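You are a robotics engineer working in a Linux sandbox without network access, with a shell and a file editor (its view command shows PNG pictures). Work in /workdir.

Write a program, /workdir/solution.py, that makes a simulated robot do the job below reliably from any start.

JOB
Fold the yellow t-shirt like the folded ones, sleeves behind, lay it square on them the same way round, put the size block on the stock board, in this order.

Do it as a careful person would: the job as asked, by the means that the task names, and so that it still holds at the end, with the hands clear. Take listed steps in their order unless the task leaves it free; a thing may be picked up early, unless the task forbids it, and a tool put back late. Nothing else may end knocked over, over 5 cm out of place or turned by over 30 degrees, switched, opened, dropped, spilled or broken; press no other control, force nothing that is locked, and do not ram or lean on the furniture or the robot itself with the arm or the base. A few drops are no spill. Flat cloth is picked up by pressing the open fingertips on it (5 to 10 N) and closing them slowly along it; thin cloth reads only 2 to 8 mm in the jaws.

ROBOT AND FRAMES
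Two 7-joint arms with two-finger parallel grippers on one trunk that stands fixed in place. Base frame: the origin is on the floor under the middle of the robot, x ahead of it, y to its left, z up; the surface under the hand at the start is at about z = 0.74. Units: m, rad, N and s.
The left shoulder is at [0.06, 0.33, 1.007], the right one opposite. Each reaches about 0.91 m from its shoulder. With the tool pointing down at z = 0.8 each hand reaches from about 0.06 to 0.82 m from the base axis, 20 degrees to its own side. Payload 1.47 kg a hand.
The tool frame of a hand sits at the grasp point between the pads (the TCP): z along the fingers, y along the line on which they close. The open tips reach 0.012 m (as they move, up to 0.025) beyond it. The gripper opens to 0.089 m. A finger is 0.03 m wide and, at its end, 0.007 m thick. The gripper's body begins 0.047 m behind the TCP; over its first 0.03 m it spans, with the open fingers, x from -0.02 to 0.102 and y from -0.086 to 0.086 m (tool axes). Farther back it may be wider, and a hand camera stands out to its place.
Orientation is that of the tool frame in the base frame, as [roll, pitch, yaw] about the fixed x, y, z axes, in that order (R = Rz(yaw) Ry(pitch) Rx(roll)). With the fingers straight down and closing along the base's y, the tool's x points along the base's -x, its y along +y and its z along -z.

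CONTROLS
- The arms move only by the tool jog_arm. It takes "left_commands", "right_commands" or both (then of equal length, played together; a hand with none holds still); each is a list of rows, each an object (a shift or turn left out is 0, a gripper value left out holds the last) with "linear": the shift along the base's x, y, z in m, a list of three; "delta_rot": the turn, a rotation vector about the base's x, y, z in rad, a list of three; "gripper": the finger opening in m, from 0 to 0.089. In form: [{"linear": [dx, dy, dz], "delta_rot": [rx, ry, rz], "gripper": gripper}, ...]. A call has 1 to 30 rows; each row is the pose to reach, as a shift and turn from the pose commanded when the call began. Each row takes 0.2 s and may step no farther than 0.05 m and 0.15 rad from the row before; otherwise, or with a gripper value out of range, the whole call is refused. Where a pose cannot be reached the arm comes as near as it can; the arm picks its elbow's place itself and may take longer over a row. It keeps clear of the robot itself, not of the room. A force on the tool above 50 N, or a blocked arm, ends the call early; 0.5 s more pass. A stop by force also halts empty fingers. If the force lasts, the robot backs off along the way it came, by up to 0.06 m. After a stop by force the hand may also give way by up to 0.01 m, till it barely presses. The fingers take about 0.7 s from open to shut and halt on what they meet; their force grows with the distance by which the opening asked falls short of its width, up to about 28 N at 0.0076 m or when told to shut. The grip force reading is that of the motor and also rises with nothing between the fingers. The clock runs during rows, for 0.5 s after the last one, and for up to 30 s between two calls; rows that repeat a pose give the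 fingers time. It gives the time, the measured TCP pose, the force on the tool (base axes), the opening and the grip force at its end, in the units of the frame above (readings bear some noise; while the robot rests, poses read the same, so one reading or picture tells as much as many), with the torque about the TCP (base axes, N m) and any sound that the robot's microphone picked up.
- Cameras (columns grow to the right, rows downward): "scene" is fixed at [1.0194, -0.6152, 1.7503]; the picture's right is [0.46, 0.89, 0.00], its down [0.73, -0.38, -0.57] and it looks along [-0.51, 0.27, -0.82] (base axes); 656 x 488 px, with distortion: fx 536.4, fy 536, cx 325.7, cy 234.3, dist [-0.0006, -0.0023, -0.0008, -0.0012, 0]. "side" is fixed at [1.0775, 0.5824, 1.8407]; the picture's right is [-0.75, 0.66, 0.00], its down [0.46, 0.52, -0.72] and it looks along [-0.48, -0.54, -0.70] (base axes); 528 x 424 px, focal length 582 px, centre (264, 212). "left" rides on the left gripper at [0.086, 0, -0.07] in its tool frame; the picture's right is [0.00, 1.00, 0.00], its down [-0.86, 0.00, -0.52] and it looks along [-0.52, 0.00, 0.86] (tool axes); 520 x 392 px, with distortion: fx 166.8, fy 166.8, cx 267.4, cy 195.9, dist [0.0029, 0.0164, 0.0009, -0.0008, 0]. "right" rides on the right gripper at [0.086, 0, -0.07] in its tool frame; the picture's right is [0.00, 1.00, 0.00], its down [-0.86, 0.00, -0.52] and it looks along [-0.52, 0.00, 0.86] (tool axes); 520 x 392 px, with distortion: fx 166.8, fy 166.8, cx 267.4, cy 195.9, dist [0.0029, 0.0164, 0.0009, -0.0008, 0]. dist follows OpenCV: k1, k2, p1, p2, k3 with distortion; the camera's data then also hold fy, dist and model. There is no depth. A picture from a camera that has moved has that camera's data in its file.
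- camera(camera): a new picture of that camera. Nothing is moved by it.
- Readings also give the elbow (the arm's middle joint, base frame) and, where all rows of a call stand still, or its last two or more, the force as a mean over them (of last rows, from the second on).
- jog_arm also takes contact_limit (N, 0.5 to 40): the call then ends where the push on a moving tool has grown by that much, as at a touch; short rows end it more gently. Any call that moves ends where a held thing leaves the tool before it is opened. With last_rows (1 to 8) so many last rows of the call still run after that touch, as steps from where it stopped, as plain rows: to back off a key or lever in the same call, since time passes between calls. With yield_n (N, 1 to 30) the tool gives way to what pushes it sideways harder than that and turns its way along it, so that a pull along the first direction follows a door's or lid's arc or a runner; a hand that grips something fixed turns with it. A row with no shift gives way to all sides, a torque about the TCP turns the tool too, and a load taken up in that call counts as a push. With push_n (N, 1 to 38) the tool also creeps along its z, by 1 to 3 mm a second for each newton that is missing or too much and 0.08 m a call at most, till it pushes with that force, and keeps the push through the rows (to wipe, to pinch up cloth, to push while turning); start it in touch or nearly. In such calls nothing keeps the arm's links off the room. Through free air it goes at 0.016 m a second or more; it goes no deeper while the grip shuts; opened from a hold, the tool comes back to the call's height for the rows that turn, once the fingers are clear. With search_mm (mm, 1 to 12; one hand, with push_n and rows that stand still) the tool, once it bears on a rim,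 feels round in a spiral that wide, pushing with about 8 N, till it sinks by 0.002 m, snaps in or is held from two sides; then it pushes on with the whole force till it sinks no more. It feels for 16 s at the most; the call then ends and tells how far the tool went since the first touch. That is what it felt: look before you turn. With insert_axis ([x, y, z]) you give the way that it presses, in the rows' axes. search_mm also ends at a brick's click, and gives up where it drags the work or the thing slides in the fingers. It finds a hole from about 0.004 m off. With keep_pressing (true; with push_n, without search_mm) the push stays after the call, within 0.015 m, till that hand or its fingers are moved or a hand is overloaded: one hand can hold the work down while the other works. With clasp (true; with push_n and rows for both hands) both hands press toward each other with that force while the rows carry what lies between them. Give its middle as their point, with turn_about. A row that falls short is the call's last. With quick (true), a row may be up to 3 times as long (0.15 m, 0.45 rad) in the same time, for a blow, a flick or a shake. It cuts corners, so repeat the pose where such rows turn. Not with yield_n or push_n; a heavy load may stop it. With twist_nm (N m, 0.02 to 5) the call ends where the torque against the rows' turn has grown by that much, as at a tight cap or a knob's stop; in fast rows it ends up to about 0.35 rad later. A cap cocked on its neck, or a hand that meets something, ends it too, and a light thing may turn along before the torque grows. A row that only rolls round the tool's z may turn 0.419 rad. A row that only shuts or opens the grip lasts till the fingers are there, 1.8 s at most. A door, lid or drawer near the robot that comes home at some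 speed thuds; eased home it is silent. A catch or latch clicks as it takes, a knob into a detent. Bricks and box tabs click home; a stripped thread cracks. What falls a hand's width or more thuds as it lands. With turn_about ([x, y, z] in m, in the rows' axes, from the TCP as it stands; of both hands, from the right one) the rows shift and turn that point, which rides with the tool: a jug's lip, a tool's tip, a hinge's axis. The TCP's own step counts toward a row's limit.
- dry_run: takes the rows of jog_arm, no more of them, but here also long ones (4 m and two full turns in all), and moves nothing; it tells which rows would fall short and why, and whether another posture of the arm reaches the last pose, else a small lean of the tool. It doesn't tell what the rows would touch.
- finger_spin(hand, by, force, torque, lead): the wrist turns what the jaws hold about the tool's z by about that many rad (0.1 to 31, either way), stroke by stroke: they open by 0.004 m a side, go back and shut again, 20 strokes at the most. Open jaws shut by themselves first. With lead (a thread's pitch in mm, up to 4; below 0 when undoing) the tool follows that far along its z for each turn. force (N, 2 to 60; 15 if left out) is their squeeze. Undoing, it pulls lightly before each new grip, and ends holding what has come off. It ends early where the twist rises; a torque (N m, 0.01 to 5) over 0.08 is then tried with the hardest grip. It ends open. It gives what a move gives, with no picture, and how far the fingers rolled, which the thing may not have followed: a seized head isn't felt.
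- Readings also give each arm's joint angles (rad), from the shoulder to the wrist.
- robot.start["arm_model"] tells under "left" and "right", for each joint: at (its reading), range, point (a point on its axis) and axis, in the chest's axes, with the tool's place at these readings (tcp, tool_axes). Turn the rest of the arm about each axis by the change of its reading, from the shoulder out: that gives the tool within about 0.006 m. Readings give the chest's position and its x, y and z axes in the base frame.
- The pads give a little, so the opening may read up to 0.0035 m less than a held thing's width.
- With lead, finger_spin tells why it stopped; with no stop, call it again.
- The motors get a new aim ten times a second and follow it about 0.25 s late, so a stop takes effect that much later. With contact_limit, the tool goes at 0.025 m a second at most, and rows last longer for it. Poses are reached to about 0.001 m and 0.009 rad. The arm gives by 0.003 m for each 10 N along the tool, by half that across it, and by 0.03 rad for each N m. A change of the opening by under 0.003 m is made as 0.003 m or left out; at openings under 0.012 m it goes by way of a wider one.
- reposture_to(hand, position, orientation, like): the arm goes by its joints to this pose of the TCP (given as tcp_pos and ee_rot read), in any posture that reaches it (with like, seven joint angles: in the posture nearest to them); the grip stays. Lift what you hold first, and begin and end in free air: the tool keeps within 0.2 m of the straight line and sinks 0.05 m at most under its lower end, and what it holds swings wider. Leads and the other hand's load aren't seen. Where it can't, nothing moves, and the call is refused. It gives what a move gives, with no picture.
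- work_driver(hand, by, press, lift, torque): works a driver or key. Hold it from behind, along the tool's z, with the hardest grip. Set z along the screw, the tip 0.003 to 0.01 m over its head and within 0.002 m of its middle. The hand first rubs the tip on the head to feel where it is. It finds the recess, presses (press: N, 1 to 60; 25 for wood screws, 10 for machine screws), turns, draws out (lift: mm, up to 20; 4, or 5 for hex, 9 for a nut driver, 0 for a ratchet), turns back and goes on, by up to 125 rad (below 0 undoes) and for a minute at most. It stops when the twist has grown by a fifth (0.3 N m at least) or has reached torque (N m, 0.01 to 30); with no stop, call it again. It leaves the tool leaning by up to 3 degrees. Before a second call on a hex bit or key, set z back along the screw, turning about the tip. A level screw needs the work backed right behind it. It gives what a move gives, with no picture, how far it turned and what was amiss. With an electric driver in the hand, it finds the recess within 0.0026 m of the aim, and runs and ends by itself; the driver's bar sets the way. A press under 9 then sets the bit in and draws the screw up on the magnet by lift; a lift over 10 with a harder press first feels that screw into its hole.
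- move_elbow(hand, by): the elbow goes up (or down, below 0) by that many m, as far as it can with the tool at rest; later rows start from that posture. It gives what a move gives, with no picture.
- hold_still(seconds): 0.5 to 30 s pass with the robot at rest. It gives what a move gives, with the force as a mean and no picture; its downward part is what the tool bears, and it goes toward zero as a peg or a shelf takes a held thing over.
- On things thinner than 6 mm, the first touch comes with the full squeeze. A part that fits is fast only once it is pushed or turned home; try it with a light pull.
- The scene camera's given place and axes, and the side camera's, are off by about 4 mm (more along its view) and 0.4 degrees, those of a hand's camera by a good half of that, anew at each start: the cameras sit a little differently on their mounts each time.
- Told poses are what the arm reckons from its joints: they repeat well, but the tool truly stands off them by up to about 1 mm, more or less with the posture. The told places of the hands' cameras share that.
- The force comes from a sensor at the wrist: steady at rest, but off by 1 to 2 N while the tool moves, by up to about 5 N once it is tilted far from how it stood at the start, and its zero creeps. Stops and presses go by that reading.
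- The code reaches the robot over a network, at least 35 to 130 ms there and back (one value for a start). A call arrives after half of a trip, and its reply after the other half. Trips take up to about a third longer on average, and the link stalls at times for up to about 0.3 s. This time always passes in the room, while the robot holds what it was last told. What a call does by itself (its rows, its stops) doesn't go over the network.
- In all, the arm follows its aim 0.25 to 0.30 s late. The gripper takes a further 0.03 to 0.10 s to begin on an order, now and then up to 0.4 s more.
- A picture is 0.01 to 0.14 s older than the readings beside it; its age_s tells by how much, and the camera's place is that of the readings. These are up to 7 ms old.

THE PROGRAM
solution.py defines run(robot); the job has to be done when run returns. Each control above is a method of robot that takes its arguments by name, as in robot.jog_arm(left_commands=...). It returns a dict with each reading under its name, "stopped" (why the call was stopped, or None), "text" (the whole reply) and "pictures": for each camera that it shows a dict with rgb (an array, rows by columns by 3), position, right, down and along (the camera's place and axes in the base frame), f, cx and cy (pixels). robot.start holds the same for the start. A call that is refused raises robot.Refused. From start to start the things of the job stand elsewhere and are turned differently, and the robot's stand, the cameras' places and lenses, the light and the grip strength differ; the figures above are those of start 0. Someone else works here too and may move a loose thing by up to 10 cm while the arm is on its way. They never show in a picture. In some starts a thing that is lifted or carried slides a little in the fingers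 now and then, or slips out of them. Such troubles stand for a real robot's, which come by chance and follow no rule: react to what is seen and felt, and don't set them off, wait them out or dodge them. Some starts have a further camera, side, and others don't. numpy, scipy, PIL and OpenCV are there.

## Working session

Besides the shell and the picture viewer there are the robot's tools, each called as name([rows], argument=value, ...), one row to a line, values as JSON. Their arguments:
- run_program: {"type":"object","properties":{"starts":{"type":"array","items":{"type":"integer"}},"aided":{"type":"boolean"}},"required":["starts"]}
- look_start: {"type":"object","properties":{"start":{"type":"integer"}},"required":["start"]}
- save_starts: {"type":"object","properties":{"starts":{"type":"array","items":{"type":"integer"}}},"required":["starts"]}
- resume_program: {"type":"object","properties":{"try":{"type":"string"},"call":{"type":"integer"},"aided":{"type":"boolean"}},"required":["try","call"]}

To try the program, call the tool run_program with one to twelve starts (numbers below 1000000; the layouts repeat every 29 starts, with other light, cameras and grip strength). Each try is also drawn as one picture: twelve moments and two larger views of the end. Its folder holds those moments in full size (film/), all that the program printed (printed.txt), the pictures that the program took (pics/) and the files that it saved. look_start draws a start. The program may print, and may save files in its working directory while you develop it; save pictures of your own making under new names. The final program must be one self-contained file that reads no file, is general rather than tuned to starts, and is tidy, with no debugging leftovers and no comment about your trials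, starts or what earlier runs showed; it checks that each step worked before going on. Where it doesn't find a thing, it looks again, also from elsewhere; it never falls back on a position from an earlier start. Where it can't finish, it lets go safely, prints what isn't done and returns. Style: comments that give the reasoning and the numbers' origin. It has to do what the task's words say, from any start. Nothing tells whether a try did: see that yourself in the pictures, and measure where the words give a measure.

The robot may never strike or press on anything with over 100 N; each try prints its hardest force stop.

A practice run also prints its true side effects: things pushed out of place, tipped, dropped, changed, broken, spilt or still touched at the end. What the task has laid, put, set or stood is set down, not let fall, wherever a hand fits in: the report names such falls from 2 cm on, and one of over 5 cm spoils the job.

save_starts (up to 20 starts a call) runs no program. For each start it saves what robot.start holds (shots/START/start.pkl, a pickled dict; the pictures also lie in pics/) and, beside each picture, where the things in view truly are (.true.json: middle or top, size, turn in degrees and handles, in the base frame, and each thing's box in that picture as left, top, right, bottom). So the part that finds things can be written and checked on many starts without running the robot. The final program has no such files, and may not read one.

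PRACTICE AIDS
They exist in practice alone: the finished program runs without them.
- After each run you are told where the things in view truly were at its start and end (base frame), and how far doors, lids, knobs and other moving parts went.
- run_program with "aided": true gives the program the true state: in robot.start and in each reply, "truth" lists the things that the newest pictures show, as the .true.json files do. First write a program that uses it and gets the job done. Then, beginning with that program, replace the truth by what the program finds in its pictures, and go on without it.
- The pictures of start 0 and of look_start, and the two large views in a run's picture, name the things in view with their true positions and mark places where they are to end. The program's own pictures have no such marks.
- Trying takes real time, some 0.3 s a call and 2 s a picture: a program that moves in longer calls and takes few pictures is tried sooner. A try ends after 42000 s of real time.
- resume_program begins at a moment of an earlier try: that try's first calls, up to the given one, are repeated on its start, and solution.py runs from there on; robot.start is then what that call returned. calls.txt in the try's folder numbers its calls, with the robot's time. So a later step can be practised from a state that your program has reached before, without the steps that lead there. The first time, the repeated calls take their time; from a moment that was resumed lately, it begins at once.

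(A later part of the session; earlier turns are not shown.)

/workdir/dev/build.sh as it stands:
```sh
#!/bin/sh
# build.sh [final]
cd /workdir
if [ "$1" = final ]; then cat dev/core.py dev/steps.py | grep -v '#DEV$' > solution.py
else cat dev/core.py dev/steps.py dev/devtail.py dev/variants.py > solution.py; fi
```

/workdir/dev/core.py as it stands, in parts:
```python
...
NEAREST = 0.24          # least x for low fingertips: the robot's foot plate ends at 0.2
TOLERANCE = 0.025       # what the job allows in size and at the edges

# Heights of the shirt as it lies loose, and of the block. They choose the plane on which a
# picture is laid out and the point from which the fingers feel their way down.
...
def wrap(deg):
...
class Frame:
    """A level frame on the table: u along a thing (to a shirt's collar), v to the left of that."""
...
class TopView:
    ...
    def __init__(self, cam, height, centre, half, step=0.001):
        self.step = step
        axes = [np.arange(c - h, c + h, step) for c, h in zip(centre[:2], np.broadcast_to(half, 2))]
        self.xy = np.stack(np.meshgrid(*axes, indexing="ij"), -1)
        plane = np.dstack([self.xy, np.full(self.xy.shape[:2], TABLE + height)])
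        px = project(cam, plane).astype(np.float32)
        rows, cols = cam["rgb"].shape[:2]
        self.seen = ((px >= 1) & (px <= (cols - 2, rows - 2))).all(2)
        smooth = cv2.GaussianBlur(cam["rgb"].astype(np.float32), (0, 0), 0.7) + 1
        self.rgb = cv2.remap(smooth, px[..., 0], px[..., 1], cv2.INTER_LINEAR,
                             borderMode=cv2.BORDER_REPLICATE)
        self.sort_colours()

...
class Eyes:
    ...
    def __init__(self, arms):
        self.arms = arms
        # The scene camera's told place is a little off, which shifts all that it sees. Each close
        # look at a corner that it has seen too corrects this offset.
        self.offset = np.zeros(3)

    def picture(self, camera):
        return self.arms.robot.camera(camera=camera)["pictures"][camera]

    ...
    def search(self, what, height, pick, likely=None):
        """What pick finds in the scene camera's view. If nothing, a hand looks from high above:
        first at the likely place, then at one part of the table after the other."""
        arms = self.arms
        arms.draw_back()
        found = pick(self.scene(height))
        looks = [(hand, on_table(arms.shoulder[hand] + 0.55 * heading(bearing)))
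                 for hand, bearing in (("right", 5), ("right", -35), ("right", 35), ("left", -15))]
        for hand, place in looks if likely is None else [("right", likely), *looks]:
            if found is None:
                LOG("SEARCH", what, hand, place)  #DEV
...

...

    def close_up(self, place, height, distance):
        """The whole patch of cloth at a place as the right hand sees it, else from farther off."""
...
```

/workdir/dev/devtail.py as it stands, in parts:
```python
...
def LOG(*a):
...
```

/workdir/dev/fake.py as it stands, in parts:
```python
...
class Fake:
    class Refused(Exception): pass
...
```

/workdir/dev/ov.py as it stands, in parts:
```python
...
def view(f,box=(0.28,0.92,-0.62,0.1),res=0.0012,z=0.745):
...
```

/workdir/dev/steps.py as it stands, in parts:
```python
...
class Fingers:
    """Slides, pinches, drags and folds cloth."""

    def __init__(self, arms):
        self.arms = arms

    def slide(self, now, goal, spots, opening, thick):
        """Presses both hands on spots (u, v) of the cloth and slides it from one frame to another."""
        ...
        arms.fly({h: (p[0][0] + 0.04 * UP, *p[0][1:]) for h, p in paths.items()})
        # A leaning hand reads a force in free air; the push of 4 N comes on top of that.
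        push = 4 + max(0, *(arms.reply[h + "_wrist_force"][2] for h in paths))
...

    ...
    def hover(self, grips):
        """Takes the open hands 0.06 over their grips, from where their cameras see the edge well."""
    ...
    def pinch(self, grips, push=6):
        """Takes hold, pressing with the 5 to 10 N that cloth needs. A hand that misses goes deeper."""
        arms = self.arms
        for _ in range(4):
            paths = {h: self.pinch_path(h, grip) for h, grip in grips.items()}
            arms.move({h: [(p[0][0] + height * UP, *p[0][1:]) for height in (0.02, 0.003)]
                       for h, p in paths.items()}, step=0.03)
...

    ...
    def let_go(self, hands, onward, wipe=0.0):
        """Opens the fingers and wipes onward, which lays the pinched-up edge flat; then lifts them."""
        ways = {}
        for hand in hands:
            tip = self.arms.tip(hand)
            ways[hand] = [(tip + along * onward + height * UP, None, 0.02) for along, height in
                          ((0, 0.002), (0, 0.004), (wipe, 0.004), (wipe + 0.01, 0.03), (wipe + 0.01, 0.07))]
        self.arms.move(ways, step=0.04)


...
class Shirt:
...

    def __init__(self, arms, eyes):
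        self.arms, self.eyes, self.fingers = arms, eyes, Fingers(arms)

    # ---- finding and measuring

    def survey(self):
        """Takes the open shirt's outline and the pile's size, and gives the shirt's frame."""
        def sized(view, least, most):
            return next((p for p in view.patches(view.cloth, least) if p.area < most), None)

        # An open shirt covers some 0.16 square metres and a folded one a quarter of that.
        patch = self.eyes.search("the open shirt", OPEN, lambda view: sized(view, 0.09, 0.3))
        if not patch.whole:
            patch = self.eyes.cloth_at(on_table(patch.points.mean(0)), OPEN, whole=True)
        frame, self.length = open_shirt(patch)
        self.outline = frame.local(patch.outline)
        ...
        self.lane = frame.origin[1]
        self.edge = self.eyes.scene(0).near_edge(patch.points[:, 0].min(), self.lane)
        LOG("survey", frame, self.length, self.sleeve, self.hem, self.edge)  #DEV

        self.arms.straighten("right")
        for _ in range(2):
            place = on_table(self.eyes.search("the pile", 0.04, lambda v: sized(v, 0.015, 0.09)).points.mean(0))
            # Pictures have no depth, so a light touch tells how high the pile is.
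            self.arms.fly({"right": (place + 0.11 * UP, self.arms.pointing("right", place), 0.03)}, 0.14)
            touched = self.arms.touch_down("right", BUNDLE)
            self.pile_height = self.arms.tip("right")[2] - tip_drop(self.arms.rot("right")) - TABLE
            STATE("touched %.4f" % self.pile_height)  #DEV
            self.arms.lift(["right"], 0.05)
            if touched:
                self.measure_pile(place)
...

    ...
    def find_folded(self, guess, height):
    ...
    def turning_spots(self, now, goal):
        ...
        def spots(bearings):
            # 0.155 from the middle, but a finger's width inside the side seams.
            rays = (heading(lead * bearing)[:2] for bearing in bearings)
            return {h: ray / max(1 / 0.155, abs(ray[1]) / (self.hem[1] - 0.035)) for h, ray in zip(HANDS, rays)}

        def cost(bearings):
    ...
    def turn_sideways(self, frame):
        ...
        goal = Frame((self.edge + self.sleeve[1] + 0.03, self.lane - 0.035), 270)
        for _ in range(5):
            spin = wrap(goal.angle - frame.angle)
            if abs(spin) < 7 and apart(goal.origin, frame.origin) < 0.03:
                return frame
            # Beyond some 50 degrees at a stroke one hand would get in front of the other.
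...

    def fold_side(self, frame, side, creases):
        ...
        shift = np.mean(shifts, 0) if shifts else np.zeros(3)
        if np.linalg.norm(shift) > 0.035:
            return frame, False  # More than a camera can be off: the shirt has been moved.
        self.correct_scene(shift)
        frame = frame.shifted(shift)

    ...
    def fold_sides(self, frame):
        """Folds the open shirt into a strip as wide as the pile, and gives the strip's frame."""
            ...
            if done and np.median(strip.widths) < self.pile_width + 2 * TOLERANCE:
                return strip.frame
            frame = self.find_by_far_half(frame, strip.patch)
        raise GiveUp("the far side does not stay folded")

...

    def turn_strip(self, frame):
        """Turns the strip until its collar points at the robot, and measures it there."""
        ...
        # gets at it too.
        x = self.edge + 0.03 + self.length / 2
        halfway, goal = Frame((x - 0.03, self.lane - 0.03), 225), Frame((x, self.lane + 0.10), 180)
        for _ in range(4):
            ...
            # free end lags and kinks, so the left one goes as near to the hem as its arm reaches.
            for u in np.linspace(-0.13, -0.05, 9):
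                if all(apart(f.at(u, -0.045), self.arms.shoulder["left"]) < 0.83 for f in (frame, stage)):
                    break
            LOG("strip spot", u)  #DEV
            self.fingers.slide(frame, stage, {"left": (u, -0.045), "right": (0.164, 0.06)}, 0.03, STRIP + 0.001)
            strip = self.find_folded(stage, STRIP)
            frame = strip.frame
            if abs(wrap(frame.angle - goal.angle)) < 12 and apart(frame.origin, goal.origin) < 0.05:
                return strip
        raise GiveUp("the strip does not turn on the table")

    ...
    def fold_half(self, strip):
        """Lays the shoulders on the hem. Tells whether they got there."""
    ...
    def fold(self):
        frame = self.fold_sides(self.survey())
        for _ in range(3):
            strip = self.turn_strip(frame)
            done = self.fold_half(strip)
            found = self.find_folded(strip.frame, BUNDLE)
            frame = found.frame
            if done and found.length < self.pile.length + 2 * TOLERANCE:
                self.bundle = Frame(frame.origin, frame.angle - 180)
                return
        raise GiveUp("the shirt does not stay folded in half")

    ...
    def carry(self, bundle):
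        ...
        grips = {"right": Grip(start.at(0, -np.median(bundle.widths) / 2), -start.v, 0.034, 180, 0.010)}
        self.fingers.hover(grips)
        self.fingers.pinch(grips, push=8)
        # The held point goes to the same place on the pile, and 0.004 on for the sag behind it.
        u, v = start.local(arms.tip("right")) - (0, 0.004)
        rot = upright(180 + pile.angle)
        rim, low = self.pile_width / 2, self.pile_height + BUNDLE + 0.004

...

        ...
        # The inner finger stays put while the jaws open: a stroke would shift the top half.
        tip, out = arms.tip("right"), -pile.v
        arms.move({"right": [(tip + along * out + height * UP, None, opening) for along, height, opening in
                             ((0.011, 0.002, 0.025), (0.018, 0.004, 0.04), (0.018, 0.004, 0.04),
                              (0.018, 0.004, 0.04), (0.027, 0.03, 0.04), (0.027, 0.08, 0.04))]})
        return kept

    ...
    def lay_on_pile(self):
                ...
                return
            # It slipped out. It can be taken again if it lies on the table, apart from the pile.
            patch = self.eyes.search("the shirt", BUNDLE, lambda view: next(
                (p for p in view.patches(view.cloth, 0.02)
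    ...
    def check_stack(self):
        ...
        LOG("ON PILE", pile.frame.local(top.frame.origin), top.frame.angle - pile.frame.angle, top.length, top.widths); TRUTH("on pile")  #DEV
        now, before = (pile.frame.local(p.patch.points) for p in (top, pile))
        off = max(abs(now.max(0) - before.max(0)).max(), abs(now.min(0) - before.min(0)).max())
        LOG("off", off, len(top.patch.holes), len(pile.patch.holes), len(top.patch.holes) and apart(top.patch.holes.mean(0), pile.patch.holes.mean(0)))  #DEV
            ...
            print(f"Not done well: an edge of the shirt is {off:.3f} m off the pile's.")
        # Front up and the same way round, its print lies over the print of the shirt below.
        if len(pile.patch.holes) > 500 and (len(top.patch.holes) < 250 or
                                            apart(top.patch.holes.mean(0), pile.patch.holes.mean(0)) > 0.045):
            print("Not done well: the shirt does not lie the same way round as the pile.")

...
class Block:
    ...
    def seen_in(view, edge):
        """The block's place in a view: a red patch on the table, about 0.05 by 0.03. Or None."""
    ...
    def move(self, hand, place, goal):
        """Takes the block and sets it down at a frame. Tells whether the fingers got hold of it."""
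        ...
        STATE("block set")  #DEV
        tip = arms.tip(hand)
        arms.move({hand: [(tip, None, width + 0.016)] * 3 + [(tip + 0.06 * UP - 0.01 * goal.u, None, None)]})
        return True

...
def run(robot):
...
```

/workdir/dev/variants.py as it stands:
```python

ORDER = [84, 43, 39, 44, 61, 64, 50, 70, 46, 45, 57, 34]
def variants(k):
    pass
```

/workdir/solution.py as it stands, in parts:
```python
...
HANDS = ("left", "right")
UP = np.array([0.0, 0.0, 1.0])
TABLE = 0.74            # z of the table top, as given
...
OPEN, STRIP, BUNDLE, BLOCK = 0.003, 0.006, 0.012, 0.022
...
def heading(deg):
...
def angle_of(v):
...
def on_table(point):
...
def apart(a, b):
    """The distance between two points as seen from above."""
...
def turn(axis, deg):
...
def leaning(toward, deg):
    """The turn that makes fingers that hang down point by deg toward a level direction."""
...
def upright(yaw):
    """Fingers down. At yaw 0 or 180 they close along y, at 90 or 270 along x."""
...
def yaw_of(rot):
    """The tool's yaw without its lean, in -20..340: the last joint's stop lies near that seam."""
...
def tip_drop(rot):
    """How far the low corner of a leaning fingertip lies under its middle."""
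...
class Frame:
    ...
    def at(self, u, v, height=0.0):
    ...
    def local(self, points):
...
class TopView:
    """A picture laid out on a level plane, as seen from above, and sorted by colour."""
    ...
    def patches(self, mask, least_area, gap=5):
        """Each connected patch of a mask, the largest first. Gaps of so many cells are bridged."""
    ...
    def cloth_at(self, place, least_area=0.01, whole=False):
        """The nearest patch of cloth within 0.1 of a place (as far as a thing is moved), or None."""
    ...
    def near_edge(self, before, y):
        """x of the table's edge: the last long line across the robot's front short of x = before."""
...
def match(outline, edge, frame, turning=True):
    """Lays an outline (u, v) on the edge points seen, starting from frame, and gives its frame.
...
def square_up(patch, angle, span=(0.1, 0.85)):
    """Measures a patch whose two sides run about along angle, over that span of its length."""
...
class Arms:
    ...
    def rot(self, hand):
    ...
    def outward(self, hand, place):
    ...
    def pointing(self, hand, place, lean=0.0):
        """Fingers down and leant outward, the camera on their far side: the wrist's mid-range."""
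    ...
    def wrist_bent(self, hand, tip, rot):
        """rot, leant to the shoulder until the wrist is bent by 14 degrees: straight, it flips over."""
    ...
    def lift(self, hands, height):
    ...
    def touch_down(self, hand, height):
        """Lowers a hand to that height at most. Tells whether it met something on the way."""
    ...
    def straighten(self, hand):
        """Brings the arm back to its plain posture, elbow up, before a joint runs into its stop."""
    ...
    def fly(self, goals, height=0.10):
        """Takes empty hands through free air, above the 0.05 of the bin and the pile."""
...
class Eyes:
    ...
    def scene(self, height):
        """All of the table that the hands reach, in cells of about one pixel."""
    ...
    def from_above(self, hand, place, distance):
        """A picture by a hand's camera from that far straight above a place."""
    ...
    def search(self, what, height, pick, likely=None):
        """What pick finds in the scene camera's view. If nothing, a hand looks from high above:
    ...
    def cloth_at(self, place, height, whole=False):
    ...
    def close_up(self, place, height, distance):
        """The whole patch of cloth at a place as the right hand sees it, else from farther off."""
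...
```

```bash
cd /workdir && awk '{ if (length($0)>100 && $0 !~ /#DEV$/) print FILENAME": "FNR": "length($0)": "$0 }' dev/core.py dev/steps.py
```

```text
dev/core.py: 122: 101:     """The pixels of points, with OpenCV's lens model; what is behind or beside falls far outside."""
dev/core.py: 203: 101:         """The nearest patch of cloth within 0.1 of a place (as far as a thing is moved), or None."""
dev/core.py: 211: 101:         """x of the table's edge: the last long line across the robot's front short of x = before."""
dev/core.py: 341: 104:         """rot, leant to the shoulder until the wrist is bent by 14 degrees: straight, it flips over."""
dev/core.py: 384: 102:                                  "delta_rot": Rotation.from_matrix(rot @ rot0.T).as_rotvec().tolist(),
dev/core.py: 414: 101:                 paths[hand] += [(tip0 + s * shift, Rotation.from_rotvec(s * spin).as_matrix() @ rot0,
dev/core.py: 440: 104:         like = np.array([side * np.radians(bearing), 0, 0, 1.9, 0, 1.2, side * np.radians(180 - twist)])
dev/core.py: 459: 101:                 start, end = np.r_[tip0[:2], max(tip0[2], level)], np.r_[tip[:2], max(tip[2], level)]
dev/core.py: 464: 102:                 ways[hand] = [(start, rot0, None), *between, (end, rot, opening), (tip, rot, opening)]
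dev/core.py: 481: 104:                 goals[hand] = (np.array([0.36, y, TABLE + 0.18]), upright(yaw_of(self.rot(hand))), None)
dev/core.py: 501: 101:     """Takes the pictures. The scene camera finds things; the hands' cameras measure them closely."""
dev/core.py: 521: 102:         # between the fingers and the picture's rim. From the open tips it sits at (0.086, 0, -0.082).
dev/core.py: 538: 101:                 found = pick(TopView(self.from_above(hand, place, 0.55), height, place, 0.45, 0.002))
dev/core.py: 545: 102:         return self.search("the shirt", height, lambda view: view.cloth_at(place, whole=whole), place)
dev/steps.py: 18: 102:         """Presses both hands on spots (u, v) of the cloth and slides it from one frame to another."""
dev/steps.py: 26: 102:             # The hand turns with the cloth, or it would wring it; its lean is the least that reaches.
dev/steps.py: 29: 107:                 paths[hand] = [(f.at(*spot, thick + tip_drop(rot)), turn(UP, f.angle - middle.angle) @ rot,
dev/steps.py: 37: 101:         # The pads hold on cloth better than cloth does on the table. Four rows build up the push. It
dev/steps.py: 38: 103:         # goes straight down: pushing along its own axis, a leaning hand rides up as it slides outward.
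dev/steps.py: 39: 104:         arms.play({h: p[:1] * 4 + p[1:] for h, p in paths.items()}, push_n=push, insert_axis=[0, 0, -1])
dev/steps.py: 44: 104:         """Poses from open to shut. The inner finger stays put, so the cloth behind it is not pulled."""
dev/steps.py: 57: 109:             tilted = self.arms.wrist_bent(hand, inner, leaning(-grip.outward, tilt * (1 + 1.5 * shut)) @ rot)
dev/steps.py: 62: 101:         """Takes the open hands 0.06 over their grips, from where their cameras see the edge well."""
dev/steps.py: 64: 103:         self.arms.fly({h: (tip + 0.06 * UP, rot, opening) for h, (tip, rot, opening) in poses.items()})
dev/steps.py: 71: 103:         """Takes hold, pressing with the 5 to 10 N that cloth needs. A hand that misses goes deeper."""
dev/steps.py: 103: 113:             final = leaning(heading(angle_of(start - end)), tilt) @ upright(yaw_of(rot)) @ turn((0, 1, 0), -lean)
dev/steps.py: 114: 102:             # A hand has lost the cloth. Near the end the flap falls into place; else it is laid back.
dev/steps.py: 115: 103:             row = int(np.argmin([np.linalg.norm(pose[0] - arms.tip("left")) for pose in ways["left"]]))
dev/steps.py: 121: 103:         """Opens the fingers and wipes onward, which lays the pinched-up edge flat; then lifts them."""
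dev/steps.py: 126: 108:                           ((0, 0.002), (0, 0.004), (wipe, 0.004), (wipe + 0.01, 0.03), (wipe + 0.01, 0.07))]
dev/steps.py: 160: 112:             place = on_table(self.eyes.search("the pile", 0.04, lambda v: sized(v, 0.015, 0.09)).points.mean(0))
dev/steps.py: 162: 105:             self.arms.fly({"right": (place + 0.11 * UP, self.arms.pointing("right", place), 0.03)}, 0.14)
dev/steps.py: 212: 112:             return {h: ray / max(1 / 0.155, abs(ray[1]) / (self.hem[1] - 0.035)) for h, ray in zip(HANDS, rays)}
dev/steps.py: 255: 102:             close = TopView(self.eyes.picture(hand), OPEN, grip.edge, 0.09).cloth_at(grip.edge, 0.002)
dev/steps.py: 258: 115:                 seen, expected = (match(self.outline, edge, frame, turning=False) for edge in (close.edge, before))
dev/steps.py: 328: 106:                 if all(apart(f.at(u, -0.045), self.arms.shoulder["left"]) < 0.83 for f in (frame, stage)):
dev/steps.py: 331: 112:             self.fingers.slide(frame, stage, {"left": (u, -0.045), "right": (0.164, 0.06)}, 0.03, STRIP + 0.001)
dev/steps.py: 358: 103:             close = TopView(self.eyes.picture(hand), OPEN + 0.001, place, 0.05).cloth_at(place, 0.0005)
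dev/steps.py: 384: 104:         ends = {h: frame.at(hem + top - u, middle + v - centre + np.sign(v) * 0.002 - 0.003, 2 * BUNDLE)
dev/steps.py: 405: 104:         """Draws the bundle onto the pile by the middle of its right edge. Tells whether it was kept."""
dev/steps.py: 407: 105:         # The collar's end, with the sleeves in it, lags by 2 degrees, so the aim is turned against that.
dev/steps.py: 409: 104:         grips = {"right": Grip(start.at(0, -np.median(bundle.widths) / 2), -start.v, 0.034, 180, 0.010)}
dev/steps.py: 423: 113:         way = [(start.at(u, v, 0.04), None, None), (pile.at(u, rim + 0.12, self.pile_height + 0.008), rot, None),
dev/steps.py: 431: 107:         arms.move({"right": [(tip + along * out + height * UP, None, opening) for along, height, opening in
dev/steps.py: 451: 102:             bundle = square_up(self.eyes.close_up(self.bundle.origin, BUNDLE, 0.3), self.bundle.angle)
dev/steps.py: 467: 113:         top = square_up(self.eyes.close_up(pile.frame.origin, self.pile_height + BUNDLE, 0.36), pile.frame.angle)
dev/steps.py: 479: 110:                                             apart(top.patch.holes.mean(0), pile.patch.holes.mean(0)) > 0.045):
dev/steps.py: 510: 102:         spot = roomiest(TopView(self.eyes.from_above("right", place, 0.34), 0.005, place, 0.2, 0.002))
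dev/steps.py: 550: 101:         # A last look, in case it has been moved meanwhile; the jaws have 0.01 to spare on each side.
dev/steps.py: 571: 110:         kept = arms.move({hand: [(lifted, rot, None), (lifted - 0.04 * arms.outward(hand, centre), rot, None),
dev/steps.py: 578: 109:         arms.move({hand: [(tip, None, width + 0.016)] * 3 + [(tip + 0.06 * UP - 0.01 * goal.u, None, None)]})
dev/steps.py: 586: 108:                 place = self.eyes.search("the size block", BLOCK / 2, lambda view: self.seen_in(view, edge))
dev/steps.py: 592: 106:                 view = TopView(self.eyes.from_above("right", spot.origin, 0.28), BLOCK, spot.origin, 0.15)
dev/steps.py: 595: 101:                 # The free end is about 0.085 long, so within 0.018 all of the block is on the board.
dev/steps.py: 611: 101:              ("put the size block on the board", lambda: block.put_on_board(shirt.pile, shirt.edge))]
```

```bash
cd /workdir && cp solution.py /tmp/sol_before.py && python3 - <<'E'
p='dev/steps.py'; s=open(p).read()
def rep(old,new):
    global s
    assert s.count(old)==1,old
    s=s.replace(old,new)
rep("""                paths[hand] = [(f.at(*spot, thick + tip_drop(rot)), turn(UP, f.angle - middle.angle) @ rot,
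                                opening) for f in frames]
""","""                paths[hand] = [(f.at(*spot, thick + tip_drop(rot)),
                                turn(UP, f.angle - middle.angle) @ rot, opening) for f in frames]
""")
rep("""            tilted = self.arms.wrist_bent(hand, inner, leaning(-grip.outward, tilt * (1 + 1.5 * shut)) @ rot)
""","""            tilted = leaning(-grip.outward, tilt * (1 + 1.5 * shut)) @ rot
            tilted = self.arms.wrist_bent(hand, inner, tilted)
""")
rep("""            final = leaning(heading(angle_of(start - end)), tilt) @ upright(yaw_of(rot)) @ turn((0, 1, 0), -lean)
""","""            back = leaning(heading(angle_of(start - end)), tilt)
            final = back @ upright(yaw_of(rot)) @ turn((0, 1, 0), -lean)
""")
rep("""        ways = {}
        for hand in hands:
            tip = self.arms.tip(hand)
            ways[hand] = [(tip + along * onward + height * UP, None, 0.02) for along, height in
                          ((0, 0.002), (0, 0.004), (wipe, 0.004), (wipe + 0.01, 0.03), (wipe + 0.01, 0.07))]
        self.arms.move(ways, step=0.04)
""","""        stroke = (0, 0.002), (0, 0.004), (wipe, 0.004), (wipe + 0.01, 0.03), (wipe + 0.01, 0.07)
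        self.arms.move({h: [(self.arms.tip(h) + along * onward + height * UP, None, 0.02)
                            for along, height in stroke] for h in hands}, step=0.04)
""")
rep("""        def sized(view, least, most):
            return next((p for p in view.patches(view.cloth, least) if p.area < most), None)

        # An open shirt covers some 0.16 square metres and a folded one a quarter of that.
        patch = self.eyes.search("the open shirt", OPEN, lambda view: sized(view, 0.09, 0.3))
        if not patch.whole:
            patch = self.eyes.cloth_at(on_table(patch.points.mean(0)), OPEN, whole=True)
""","""        arms, eyes = self.arms, self.eyes

        def sized(view, least, most):
            return next((p for p in view.patches(view.cloth, least) if p.area < most), None)

        # An open shirt covers some 0.16 square metres and a folded one a quarter of that.
        patch = eyes.search("the open shirt", OPEN, lambda view: sized(view, 0.09, 0.3))
        if not patch.whole:
            patch = eyes.cloth_at(on_table(patch.points.mean(0)), OPEN, whole=True)
""")
rep("""        self.edge = self.eyes.scene(0).near_edge(""","""        self.edge = eyes.scene(0).near_edge(""")
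rep("""        self.arms.straighten("right")
        for _ in range(2):
            place = on_table(self.eyes.search("the pile", 0.04, lambda v: sized(v, 0.015, 0.09)).points.mean(0))
            # Pictures have no depth, so a light touch tells how high the pile is.
            self.arms.fly({"right": (place + 0.11 * UP, self.arms.pointing("right", place), 0.03)}, 0.14)
            touched = self.arms.touch_down("right", BUNDLE)
            self.pile_height = self.arms.tip("right")[2] - tip_drop(self.arms.rot("right")) - TABLE
""","""        arms.straighten("right")
        for _ in range(2):
            patch = eyes.search("the pile", 0.04, lambda view: sized(view, 0.015, 0.09))
            place = on_table(patch.points.mean(0))
            # Pictures have no depth, so a light touch tells how high the pile is.
            arms.fly({"right": (place + 0.11 * UP, arms.pointing("right", place), 0.03)}, 0.14)
            touched = arms.touch_down("right", BUNDLE)
            self.pile_height = arms.tip("right")[2] - tip_drop(arms.rot("right")) - TABLE
""")
rep("""            self.arms.lift(["right"], 0.05)
            if touched:""","""            arms.lift(["right"], 0.05)
            if touched:""")
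rep("""            rays = (heading(lead * bearing)[:2] for bearing in bearings)
            return {h: ray / max(1 / 0.155, abs(ray[1]) / (self.hem[1] - 0.035)) for h, ray in zip(HANDS, rays)}
""","""            rays = {h: heading(lead * bearing)[:2] for h, bearing in zip(HANDS, bearings)}
            widest = self.hem[1] - 0.035
            return {h: ray / max(1 / 0.155, abs(ray[1]) / widest) for h, ray in rays.items()}
""")
rep("""                seen, expected = (match(self.outline, edge, frame, turning=False) for edge in (close.edge, before))
""","""                seen = match(self.outline, close.edge, frame, turning=False)
                expected = match(self.outline, before, frame, turning=False)
""")
rep("""            for u in np.linspace(-0.13, -0.05, 9):
                if all(apart(f.at(u, -0.045), self.arms.shoulder["left"]) < 0.83 for f in (frame, stage)):
                    break
            LOG("strip spot", u)  #DEV
            self.fingers.slide(frame, stage, {"left": (u, -0.045), "right": (0.164, 0.06)}, 0.03, STRIP + 0.001)
""","""            for u in np.linspace(-0.13, -0.05, 9):
                spots = {"left": (u, -0.045), "right": (0.164, 0.06)}
                if max(apart(f.at(*spots["left"]), shoulder) for f in (frame, stage)) < 0.83:
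                    break
            LOG("strip spot", u)  #DEV
            self.fingers.slide(frame, stage, spots, 0.03, STRIP + 0.001)
""")
rep("""        x = self.edge + 0.03 + self.length / 2
""","""        x, shoulder = self.edge + 0.03 + self.length / 2, self.arms.shoulder["left"]
""")
rep("""        # The collar's end, with the sleeves in it, lags by 2 degrees, so the aim is turned against that.
""","""        # The collar's end, with the sleeves in it, lags by 2 degrees; the aim is turned against that.
""")
rep("""        way = [(start.at(u, v, 0.04), None, None), (pile.at(u, rim + 0.12, self.pile_height + 0.008), rot, None),
""","""        way = [(start.at(u, v, 0.04), None, None),
               (pile.at(u, rim + 0.12, self.pile_height + 0.008), rot, None),
""")
rep("""        tip, out = arms.tip("right"), -pile.v
        arms.move({"right": [(tip + along * out + height * UP, None, opening) for along, height, opening in
                             ((0.011, 0.002, 0.025), (0.018, 0.004, 0.04), (0.018, 0.004, 0.04),
                              (0.018, 0.004, 0.04), (0.027, 0.03, 0.04), (0.027, 0.08, 0.04))]})
""","""        release = [(0.011, 0.002, 0.025), *[(0.018, 0.004, 0.04)] * 3,
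                   (0.027, 0.03, 0.04), (0.027, 0.08, 0.04)]
        arms.move({"right": [(arms.tip("right") - out * pile.v + height * UP, None, opening)
                             for out, height, opening in release]})
""")
rep("""        top = square_up(self.eyes.close_up(pile.frame.origin, self.pile_height + BUNDLE, 0.36), pile.frame.angle)
""","""        patch = self.eyes.close_up(pile.frame.origin, self.pile_height + BUNDLE, 0.36)
        top = square_up(patch, pile.frame.angle)  #DEV
""")
rep("""        now, before = (pile.frame.local(p.patch.points) for p in (top, pile))
""","""        now, before = pile.frame.local(patch.points), pile.frame.local(pile.patch.points)
""")
rep("""        # Front up and the same way round, its print lies over the print of the shirt below.
        if len(pile.patch.holes) > 500 and (len(top.patch.holes) < 250 or
                                            apart(top.patch.holes.mean(0), pile.patch.holes.mean(0)) > 0.045):
""","""        # Front up and the same way round, its print (in square mm) lies over that of the shirt below.
        above, below = patch.holes, pile.patch.holes
        if len(below) > 500 and (len(above) < 250 or apart(above.mean(0), below.mean(0)) > 0.045):
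""")
rep("""        kept = arms.move({hand: [(lifted, rot, None), (lifted - 0.04 * arms.outward(hand, centre), rot, None),
""","""        kept = arms.move({hand: [(lifted, rot, None),
                                 (lifted - 0.04 * arms.outward(hand, centre), rot, None),
""")
rep("""        tip = arms.tip(hand)
        arms.move({hand: [(tip, None, width + 0.016)] * 3 + [(tip + 0.06 * UP - 0.01 * goal.u, None, None)]})
""","""        opened = [(arms.tip(hand), None, width + 0.016)] * 3
        arms.move({hand: [*opened, (arms.tip(hand) + 0.06 * UP - 0.01 * goal.u, None, None)]})
""")
rep("""                place = self.eyes.search("the size block", BLOCK / 2, lambda view: self.seen_in(view, edge))
""","""                place = self.eyes.search("the size block", BLOCK / 2, lambda v: self.seen_in(v, edge))
""")
rep("""                view = TopView(self.eyes.from_above("right", spot.origin, 0.28), BLOCK, spot.origin, 0.15)
                near_board = self.seen_in(view, edge)
""","""                cam = self.eyes.from_above("right", spot.origin, 0.28)
                near_board = self.seen_in(TopView(cam, BLOCK, spot.origin, 0.15), edge)
""")
open(p,'w').write(s)
E
sh dev/build.sh final; awk '{ if (length($0)>104) print FILENAME": "FNR": "length($0) }' solution.py
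cat > dev/same.py <<'E'
"""same.py A B starts: do two programs send the same calls to the stand-in?"""
import sys,importlib.util,io,contextlib,os; sys.path.insert(0,'/workdir/dev')
import numpy as np
from fake import Fake
def flat(x):
    if isinstance(x,dict): return [v for k in sorted(x) for v in flat(x[k])]
    if isinstance(x,(list,tuple)): return [v for y in x for v in flat(y)]
    return [hash(x)%1000 if isinstance(x,str) else float(x)]
def calls(path,i):
    sp=importlib.util.spec_from_file_location('sol',path); m=importlib.util.module_from_spec(sp); sp.loader.exec_module(m)
    F=Fake(i); L=[]
    for n in('jog_arm','camera','reposture_to'):
        def w(f): return lambda **kw:(L.extend(flat(kw)),f(**kw))[1]
        setattr(F,n,w(getattr(F,n)))
    o=io.StringIO()
    with contextlib.redirect_stdout(o): m.run(F)
    return np.array(L),[l for l in o.getvalue().split('\n') if l.startswith('Not')]
os.makedirs('/tmp/fake',exist_ok=True); os.chdir('/tmp/fake')
for i in sys.argv[3:]:
    (a,oa),(b,ob)=calls(sys.argv[1],int(i)),calls(sys.argv[2],int(i)); print(i,len(a),len(b),abs(a-b).max() if len(a)==len(b) else 'differ',oa,ob)
E
time python3 dev/same.py /tmp/sol_before.py /workdir/solution.py 14 26
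```

```text
14 6262 6262 0.0 [] []
26 6290 6290 0.0 [] []
real	0m15.466s
user	0m14.871s
sys	0m1.058s
```

```bash
cd /workdir && cat > dev/faults.py <<'E'
"""faults.py start: runs the program on the stand-in with one fault each."""
import sys,importlib.util,io,contextlib,os,traceback,inspect; sys.path.insert(0,'/workdir/dev')
import numpy as np
from fake import Fake
from multiprocessing import Pool
def where():
    return [f.function for f in inspect.stack() if f.filename.endswith('solution.py')]
def trial(a):
    i,kind,fn,nth=a
    sp=importlib.util.spec_from_file_location('sol','/workdir/solution.py'); m=importlib.util.module_from_spec(sp); sp.loader.exec_module(m)
    F=Fake(i); jog,cam=F.jog_arm,F.camera; seen=[0]; hit=[0]
    def due(extra=True):
        w=where()
        if all(f in w for f in fn.split('+')) and extra:
            seen[0]+=1
            if seen[0] in nth: hit[0]+=1; return True
    def jog2(**kw):
        if kind=='slip' and due():
            C=F.C.copy()
            for k in('left_commands','right_commands'):
                if k in kw: kw[k]=kw[k][:max(1,len(kw[k])//3)]
            r=jog(**kw)
            if 'fold_over' in fn: F.C=C
            F.held.clear(); r['left_width']=r['right_width']=0.0; r['stopped']='left the tool'; return r
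        if kind=='miss' and due('push_n' in kw):
            r=jog(**kw); F.held.pop('right',None); r['right_width']=0.0; return r
        if kind=='moved' and due(): F.C=F.C+(0.03,0.07)
        if kind=='refuse' and due(): raise F.Refused('no')
        return jog(**kw)
    def cam2(camera):
        r=cam(camera)
        if kind=='blind' and due(camera=='scene'): r['pictures'][camera]['rgb'][:]=(100,102,92)
        return r
    F.jog_arm,F.camera=jog2,cam2; o=io.StringIO()
    with contextlib.redirect_stdout(o): m.run(F)
    C=F.C-F.pc
    return '%-7s %-28s %-8s hit %d calls %3d box %s %s %s'%(kind,fn,nth,hit[0],F.n,C.min(0).round(3),C.max(0).round(3),[l for l in o.getvalue().split('\n') if l.startswith('Not') or 'apart' in l or 'missed' in l][:4])
if __name__=='__main__':
    os.makedirs('/tmp/fake',exist_ok=True); os.chdir('/tmp/fake'); i=int(sys.argv[1])
    T=[('none','run',())]+[('miss','pinch',(n,)) for n in(1,2,3,4)]+[('miss','pinch',(1,2,3,4))]+[('slip','drag',(n,)) for n in(1,2)]+[('slip','fold_over',(n,)) for n in(1,2,3)]+[('slip','carry+move',(n,)) for n in(5,)]
    T+=[('moved','slide',(1,)),('moved','fold_side+hover',(1,)),('moved','fold_side+hover',(2,)),('moved','fold_half+hover',(1,)),('moved','turn_strip',(1,)),('moved','carry+hover',(1,)),('refuse','fold_over',(1,))]
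    T+=[('blind',f,(n,)) for f,n in(('survey',1),('survey',2),('survey',3),('find_open',1),('fold_side',1),('find_folded',1),('fold_half',1),('put_on_board',1))]
    with Pool(4) as p:
        for r in p.imap(trial,[(i,*t) for t in T]): print(r,flush=True)
E
nproc; time python3 dev/faults.py 14
```

```text
2
none    run                          ()       hit 0 calls 102 box [-0.123 -0.116] [0.122 0.112] []
miss    pinch                        (1,)     hit 1 calls 105 box [-0.122 -0.116] [0.122 0.111] []
miss    pinch                        (2,)     hit 1 calls 105 box [-0.123 -0.116] [0.122 0.112] []
miss    pinch                        (3,)     hit 1 calls 105 box [-0.123 -0.116] [0.122 0.112] []
miss    pinch                        (4,)     hit 1 calls 105 box [-0.123 -0.116] [0.122 0.112] []
miss    pinch                        (1, 2, 3, 4) hit 4 calls  43 box [-0.243  0.142] [0.277 0.594] ['Not done: fold the shirt, lay it on the pile, put the size block on the board (the fingers get no hold of the cloth).']
slip    drag                         (1,)     hit 1 calls 117 box [-0.122 -0.117] [0.121 0.112] []
slip    drag                         (2,)     hit 1 calls 117 box [-0.123 -0.117] [0.121 0.111] []
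slip    fold_over                    (1,)     hit 1 calls 120 box [-0.123 -0.117] [0.121 0.111] []
slip    fold_over                    (2,)     hit 1 calls 112 box [-0.122 -0.116] [0.122 0.112] []
slip    fold_over                    (3,)     hit 1 calls  78 box [-0.441  0.393] [0.012 0.621] ["Not done: fold the shirt, lay it on the pile, put the size block on the board (('turn', 'right'))."]
slip    carry+move                   (5,)     hit 1 calls 102 box [-0.123 -0.116] [0.122 0.112] []
moved   slide                        (1,)     hit 1 calls 102 box [-0.122 -0.118] [0.122 0.112] []
moved   fold_side+hover              (1,)     hit 1 calls  43 box [-0.213  0.212] [0.307 0.664] ['   FAKE: pinch missed right 0.08479368878906335', '   FAKE: pinch missed right 0.08176482135878128', '   FAKE: pinch missed right 0.0790752548110185', '   FAKE: pinch missed right 0.07639441719546003']
moved   fold_side+hover              (2,)     hit 1 calls 107 box [-0.122 -0.116] [0.122 0.112] []
moved   fold_half+hover              (1,)     hit 1 calls  75 box [-0.215  0.462] [0.238 0.69 ] ['   FAKE: pinch missed right 0.04720222797091708', '   FAKE: pinch missed right 0.04727798167722567', '   FAKE: pinch missed right 0.047353910568436595', '   FAKE: pinch missed right 0.0474307633902895']
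moved   turn_strip                   (1,)     hit 1 calls 102 box [-0.124 -0.117] [0.122 0.111] []
moved   carry+hover                  (1,)     hit 1 calls  87 box [-0.169  0.46 ] [0.075 0.688] ['   FAKE: pinch missed right 0.03792183216552597', '   FAKE: pinch missed right 0.03195551109416878', '   FAKE: pinch missed right 0.025979990895863496', '   FAKE: pinch missed right 0.019998462281288758']
refuse  fold_over                    (1,)     hit 1 calls  37 box [-0.393  0.143] [0.127 0.596] ['Not done: fold the shirt, lay it on the pile, put the size block on the board (no).']
blind   survey                       (1,)     hit 1 calls 106 box [-0.122 -0.117] [0.121 0.112] []
blind   survey                       (2,)     hit 1 calls 102 box [-0.121 -0.117] [0.121 0.111] []
blind   survey                       (3,)     hit 1 calls 106 box [-0.123 -0.116] [0.122 0.111] []
blind   find_open                    (1,)     hit 1 calls 106 box [-0.122 -0.117] [0.122 0.111] []
blind   fold_side                    (1,)     hit 1 calls 118 box [-0.122 -0.117] [0.121 0.111] []
blind   find_folded                  (1,)     hit 1 calls 106 box [-0.123 -0.116] [0.122 0.112] []
blind   fold_half                    (1,)     hit 1 calls  76 box [-0.441  0.393] [0.012 0.621] ["Not done: fold the shirt, lay it on the pile, put the size block on the board (('turn', 'right'))."]
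blind   put_on_board                 (1,)     hit 1 calls 106 box [-0.123 -0.116] [0.122 0.112] []
real	0m57.550s
user	1m44.864s
sys	0m6.934s
```

```bash
cd /workdir && grep -h "folded F" runs/016_start{84,43,39}/log.txt | cut -c1-90; grep -h "block \[" runs/016_start{39,70}/log.txt runs/012_start39/log.txt runs/013_start39/log.txt; python3 - <<'E'
def rep(old,new):
    global s
    assert s.count(old)==1,old
    s=s.replace(old,new)
p='dev/core.py'; s=open(p).read()
rep("""        self.step = step
        axes =""","""        self.height, self.step = height, step
        axes =""")
rep("""        self.offset = np.zeros(3)

""","""        self.offset = np.zeros(3)
        self.last_view = None

""")
rep("""        found = pick(self.scene(height))
""","""        self.last_view = self.scene(height)
        found = pick(self.last_view)
""")
rep("""    def close_up(self, place, height, distance):""","""    def moved(self, place):
        \"\"\"Whether someone has moved the cloth at a place since the last search.\"\"\"
        before, now = (v.cloth_at(place) for v in (self.last_view, self.scene(self.last_view.height)))
        if before is None or now is None:
            return False
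        # The arms may hide cloth but add none, so only what shows outside the old patch counts:
        # over 0.01 (five pixels) outside, and more than the 2 % that a shadow's edge might make.
        LOG("outside", (cKDTree(before.points).query(now.points)[0] > 0.01).mean(), now.area / before.area)  #DEV
        return (cKDTree(before.points).query(now.points)[0] > 0.01).mean() > 0.02

    def close_up(self, place, height, distance):""")
open(p,'w').write(s)

p='dev/steps.py'; s=open(p).read()
rep("""    def __init__(self, arms):
        self.arms = arms

    def slide(""","""    def __init__(self, arms, eyes):
        self.arms, self.eyes = arms, eyes

    def slide(""")
rep("""        # A leaning hand reads a force in free air;""","""        if self.eyes.moved(now.origin):
            return
        # A leaning hand reads a force in free air;""")
rep("Fingers(arms)\n","Fingers(arms, eyes)\n")
rep("""        if np.linalg.norm(shift) > 0.035:
            return frame, False  # More than a camera can be off: the shirt has been moved.
""","""        if self.eyes.moved(frame.origin) or np.linalg.norm(shift) > CAMERA_ERROR:
            return frame, False
""")
rep("""        if np.linalg.norm(shift) > 0.035:
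            return False  # More than a camera can be off: the strip has been moved.
""","""        if self.eyes.moved(frame.origin) or np.linalg.norm(shift) > CAMERA_ERROR:
            return False
""")
rep("""        self.fingers.hover(grips)
        self.fingers.pinch(grips, push=8)
""","""        self.fingers.hover(grips)
        if self.eyes.moved(start.origin):
            return False
        self.fingers.pinch(grips, push=8)
""")
rep("""Tells whether it was kept.\"\"\"""","""Tells whether it got there.\"\"\"""")
rep("""        \"\"\"Draws the bundle onto the pile by the middle of its right edge. Tells""","""        \"\"\"Draws the bundle onto the pile by its right edge's middle. Tells""")
rep("""            # It slipped out. It can be taken again if it lies on the table, apart from the pile.
""","""            # Moved or slipped out, it can be taken again if it lies on the table, apart from the pile.
""")
rep("""and gives the strip's frame.\"\"\"""","""and gives that strip.\"\"\"""")
rep("""                return strip.frame
            frame = self.find_by_far_half""","""                return strip
            frame = self.find_by_far_half""")
rep("""    def turn_strip(self, frame):""","""    def turn_strip(self, strip):""")
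rep("""        for _ in range(4):
            stage = halfway if abs(wrap(frame.angle - goal.angle)) > 65 else goal
""","""        for _ in range(5):
            frame, end = strip.frame, strip.length / 2
            stage = halfway if abs(wrap(frame.angle - goal.angle)) > 65 else goal
""")
rep("""            for u in np.linspace(-0.13, -0.05, 9):
                spots = {"left": (u, -0.045), "right": (0.164, 0.06)}
""","""            for u in np.linspace(0.095 - end, -0.05, 9):
                spots = {"left": (u, -0.045), "right": (end - 0.062, 0.06)}
""")
rep("""            frame = strip.frame
            if abs(wrap(frame.angle - goal.angle)) < 12 and apart(frame.origin, goal.origin) < 0.05:
                return strip
""","""            spin = wrap(goal.angle - strip.frame.angle)
            if abs(spin) < 12 and apart(goal.origin, strip.frame.origin) < 0.05:
                return strip
""")
rep("""        frame = self.fold_sides(self.survey())
        for _ in range(3):
            strip = self.turn_strip(frame)
            done = self.fold_half(strip)
            found = self.find_folded(strip.frame, BUNDLE)
            frame = found.frame
            if done and found.length < self.pile.length + 2 * TOLERANCE:
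                self.bundle = Frame(frame.origin, frame.angle - 180)
""","""        found = self.fold_sides(self.survey())
        for _ in range(3):
            strip = self.turn_strip(found)
            done = self.fold_half(strip)
            found = self.find_folded(strip.frame, BUNDLE)
            if done and found.length < self.pile.length + 2 * TOLERANCE:
                self.bundle = Frame(found.frame.origin, found.frame.angle - 180)
""")
open(p,'w').write(s)
p='dev/core.py'; s=open(p).read()
rep("""TOLERANCE = 0.025       # what the job allows in size and at the edges
""","""TOLERANCE = 0.025       # what the job allows in size and at the edges
CAMERA_ERROR = 0.035    # three times what 4 mm and 0.4 degrees make at the scene camera's distance
""")
open(p,'w').write(s)
E
sh dev/build.sh final; awk '{ if (length($0)>104) print FILENAME": "FNR": "length($0) }' solution.py; sed -i "s/for n in(5,)\]/for n in(3,4)]/" dev/faults.py; time python3 dev/faults.py 14
```

```text
[45 71s] folded F(0.478,-0.380,269.5) F(0.473,-0.378,272.1) 0.442 [0.19,0.192,0.195,0.194,
[51 82s] folded F(0.565,-0.395,225.0) F(0.570,-0.396,226.0) 0.445 [0.185,0.186,0.188,0.187
[57 95s] folded F(0.595,-0.265,180.0) F(0.592,-0.269,180.8) 0.441 [0.192,0.192,0.194,0.196
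[68 114s] folded F(0.592,-0.269,180.8) F(0.521,-0.261,181.2) 0.230 [0.186,0.188,0.188,0.19
[44 68s] folded F(0.475,-0.283,-89.0) F(0.477,-0.279,-87.7) 0.446 [0.183,0.185,0.187,0.188
[50 80s] folded F(0.567,-0.291,225.0) F(0.567,-0.290,225.8) 0.444 [0.181,0.182,0.183,0.184
[56 91s] folded F(0.597,-0.161,180.0) F(0.598,-0.164,180.5) 0.440 [0.184,0.186,0.186,0.188
[67 111s] folded F(0.598,-0.164,180.5) F(0.519,-0.162,180.0) 0.210 [0.184,0.188,0.19,0.186
[44 73s] folded F(0.476,-0.390,-91.6) F(0.465,-0.386,-87.7) 0.443 [0.192,0.195,0.195,0.194
[50 85s] folded F(0.514,-0.387,225.0) F(0.516,-0.390,226.3) 0.444 [0.19,0.192,0.19,0.19,0.
[56 99s] folded F(0.544,-0.257,180.0) F(0.544,-0.265,180.8) 0.436 [0.19,0.19,0.19,0.19,0.1
[67 118s] folded F(0.544,-0.265,180.8) F(0.538,-0.253,178.9) 0.235 [0.18,0.182,0.184,0.188
[90 169s] block [0.441,0.011,0.74] [31.133,50.234] 7.125 [0.007,0.005]
[92 172s] block [0.527,0.135,0.74] [50.247,30.601] 84.805 [0.005,0.001]
[95 173s] block [0.441,0.011,0.74] [30.757,50.167] 6.582 [0.007,0.005]
[90 164s] block [0.441,0.012,0.74] [31.133,50.11] 7.125 [0.007,0.005]
[100 176s] block [0.378,0.027,0.74] [30.752,49.84] 3.576 [0.007,0.005]
none    run                          ()       hit 0 calls 110 box [-0.123 -0.116] [0.122 0.112] []
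miss    pinch                        (1,)     hit 1 calls 113 box [-0.122 -0.116] [0.122 0.111] []
miss    pinch                        (2,)     hit 1 calls 113 box [-0.123 -0.116] [0.122 0.112] []
miss    pinch                        (3,)     hit 1 calls 113 box [-0.123 -0.116] [0.122 0.112] []
miss    pinch                        (4,)     hit 1 calls 113 box [-0.123 -0.116] [0.122 0.112] []
miss    pinch                        (1, 2, 3, 4) hit 4 calls  46 box [-0.243  0.142] [0.277 0.594] ['Not done: fold the shirt, lay it on the pile, put the size block on the board (the fingers get no hold of the cloth).']
slip    drag                         (1,)     hit 1 calls 127 box [-0.122 -0.117] [0.121 0.112] []
slip    drag                         (2,)     hit 1 calls 127 box [-0.123 -0.117] [0.121 0.111] []
slip    fold_over                    (1,)     hit 1 calls 130 box [-0.123 -0.117] [0.121 0.111] []
slip    fold_over                    (2,)     hit 1 calls 121 box [-0.122 -0.116] [0.122 0.112] []
slip    fold_over                    (3,)     hit 1 calls  86 box [-0.441  0.393] [0.012 0.621] ["Not done: fold the shirt, lay it on the pile, put the size block on the board (('turn', 'right'))."]
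slip    carry+move                   (3,)     hit 1 calls 122 box [-0.122 -0.117] [0.122 0.111] []
slip    carry+move                   (4,)     hit 1 calls 106 box [-0.124 -0.071] [0.121 0.157] ['Not done: lay it on the pile, put the size block on the board (the shirt is not to be seen).']
moved   slide                        (1,)     hit 1 calls  50 box [-0.212  0.116] [0.293 0.653] ['   FAKE: pinch missed right 0.08717281060023829', '   FAKE: pinch missed right 0.08454092244687987', '   FAKE: pinch missed right 0.08190798976846421', '   FAKE: pinch missed right 0.07927036732537467']
moved   fold_side+hover              (1,)     hit 1 calls 123 box [-0.123 -0.118] [0.121 0.112] []
moved   fold_side+hover              (2,)     hit 1 calls 116 box [-0.122 -0.116] [0.122 0.112] []
moved   fold_half+hover              (1,)     hit 1 calls 123 box [-0.123 -0.117] [0.121 0.111] []
moved   turn_strip                   (1,)     hit 1 calls 114 box [-0.123 -0.117] [0.121 0.111] []
moved   carry+hover                  (1,)     hit 1 calls 118 box [-0.123 -0.116] [0.122 0.112] []
refuse  fold_over                    (1,)     hit 1 calls  40 box [-0.393  0.143] [0.127 0.596] ['Not done: fold the shirt, lay it on the pile, put the size block on the board (no).']
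blind   survey                       (1,)     hit 1 calls 114 box [-0.122 -0.117] [0.121 0.112] []
blind   survey                       (2,)     hit 1 calls 110 box [-0.121 -0.117] [0.121 0.111] []
blind   survey                       (3,)     hit 1 calls 114 box [-0.123 -0.116] [0.122 0.111] []
blind   find_open                    (1,)     hit 1 calls 114 box [-0.122 -0.117] [0.122 0.111] []
blind   fold_side                    (1,)     hit 1 calls 110 box [-0.123 -0.116] [0.122 0.112] []
blind   find_folded                  (1,)     hit 1 calls 114 box [-0.123 -0.116] [0.122 0.112] []
blind   fold_half                    (1,)     hit 1 calls 110 box [-0.123 -0.116] [0.122 0.112] []
blind   put_on_board                 (1,)     hit 1 calls 114 box [-0.123 -0.116] [0.122 0.112] []
real	1m21.219s
user	2m34.269s
sys	0m5.423s
```

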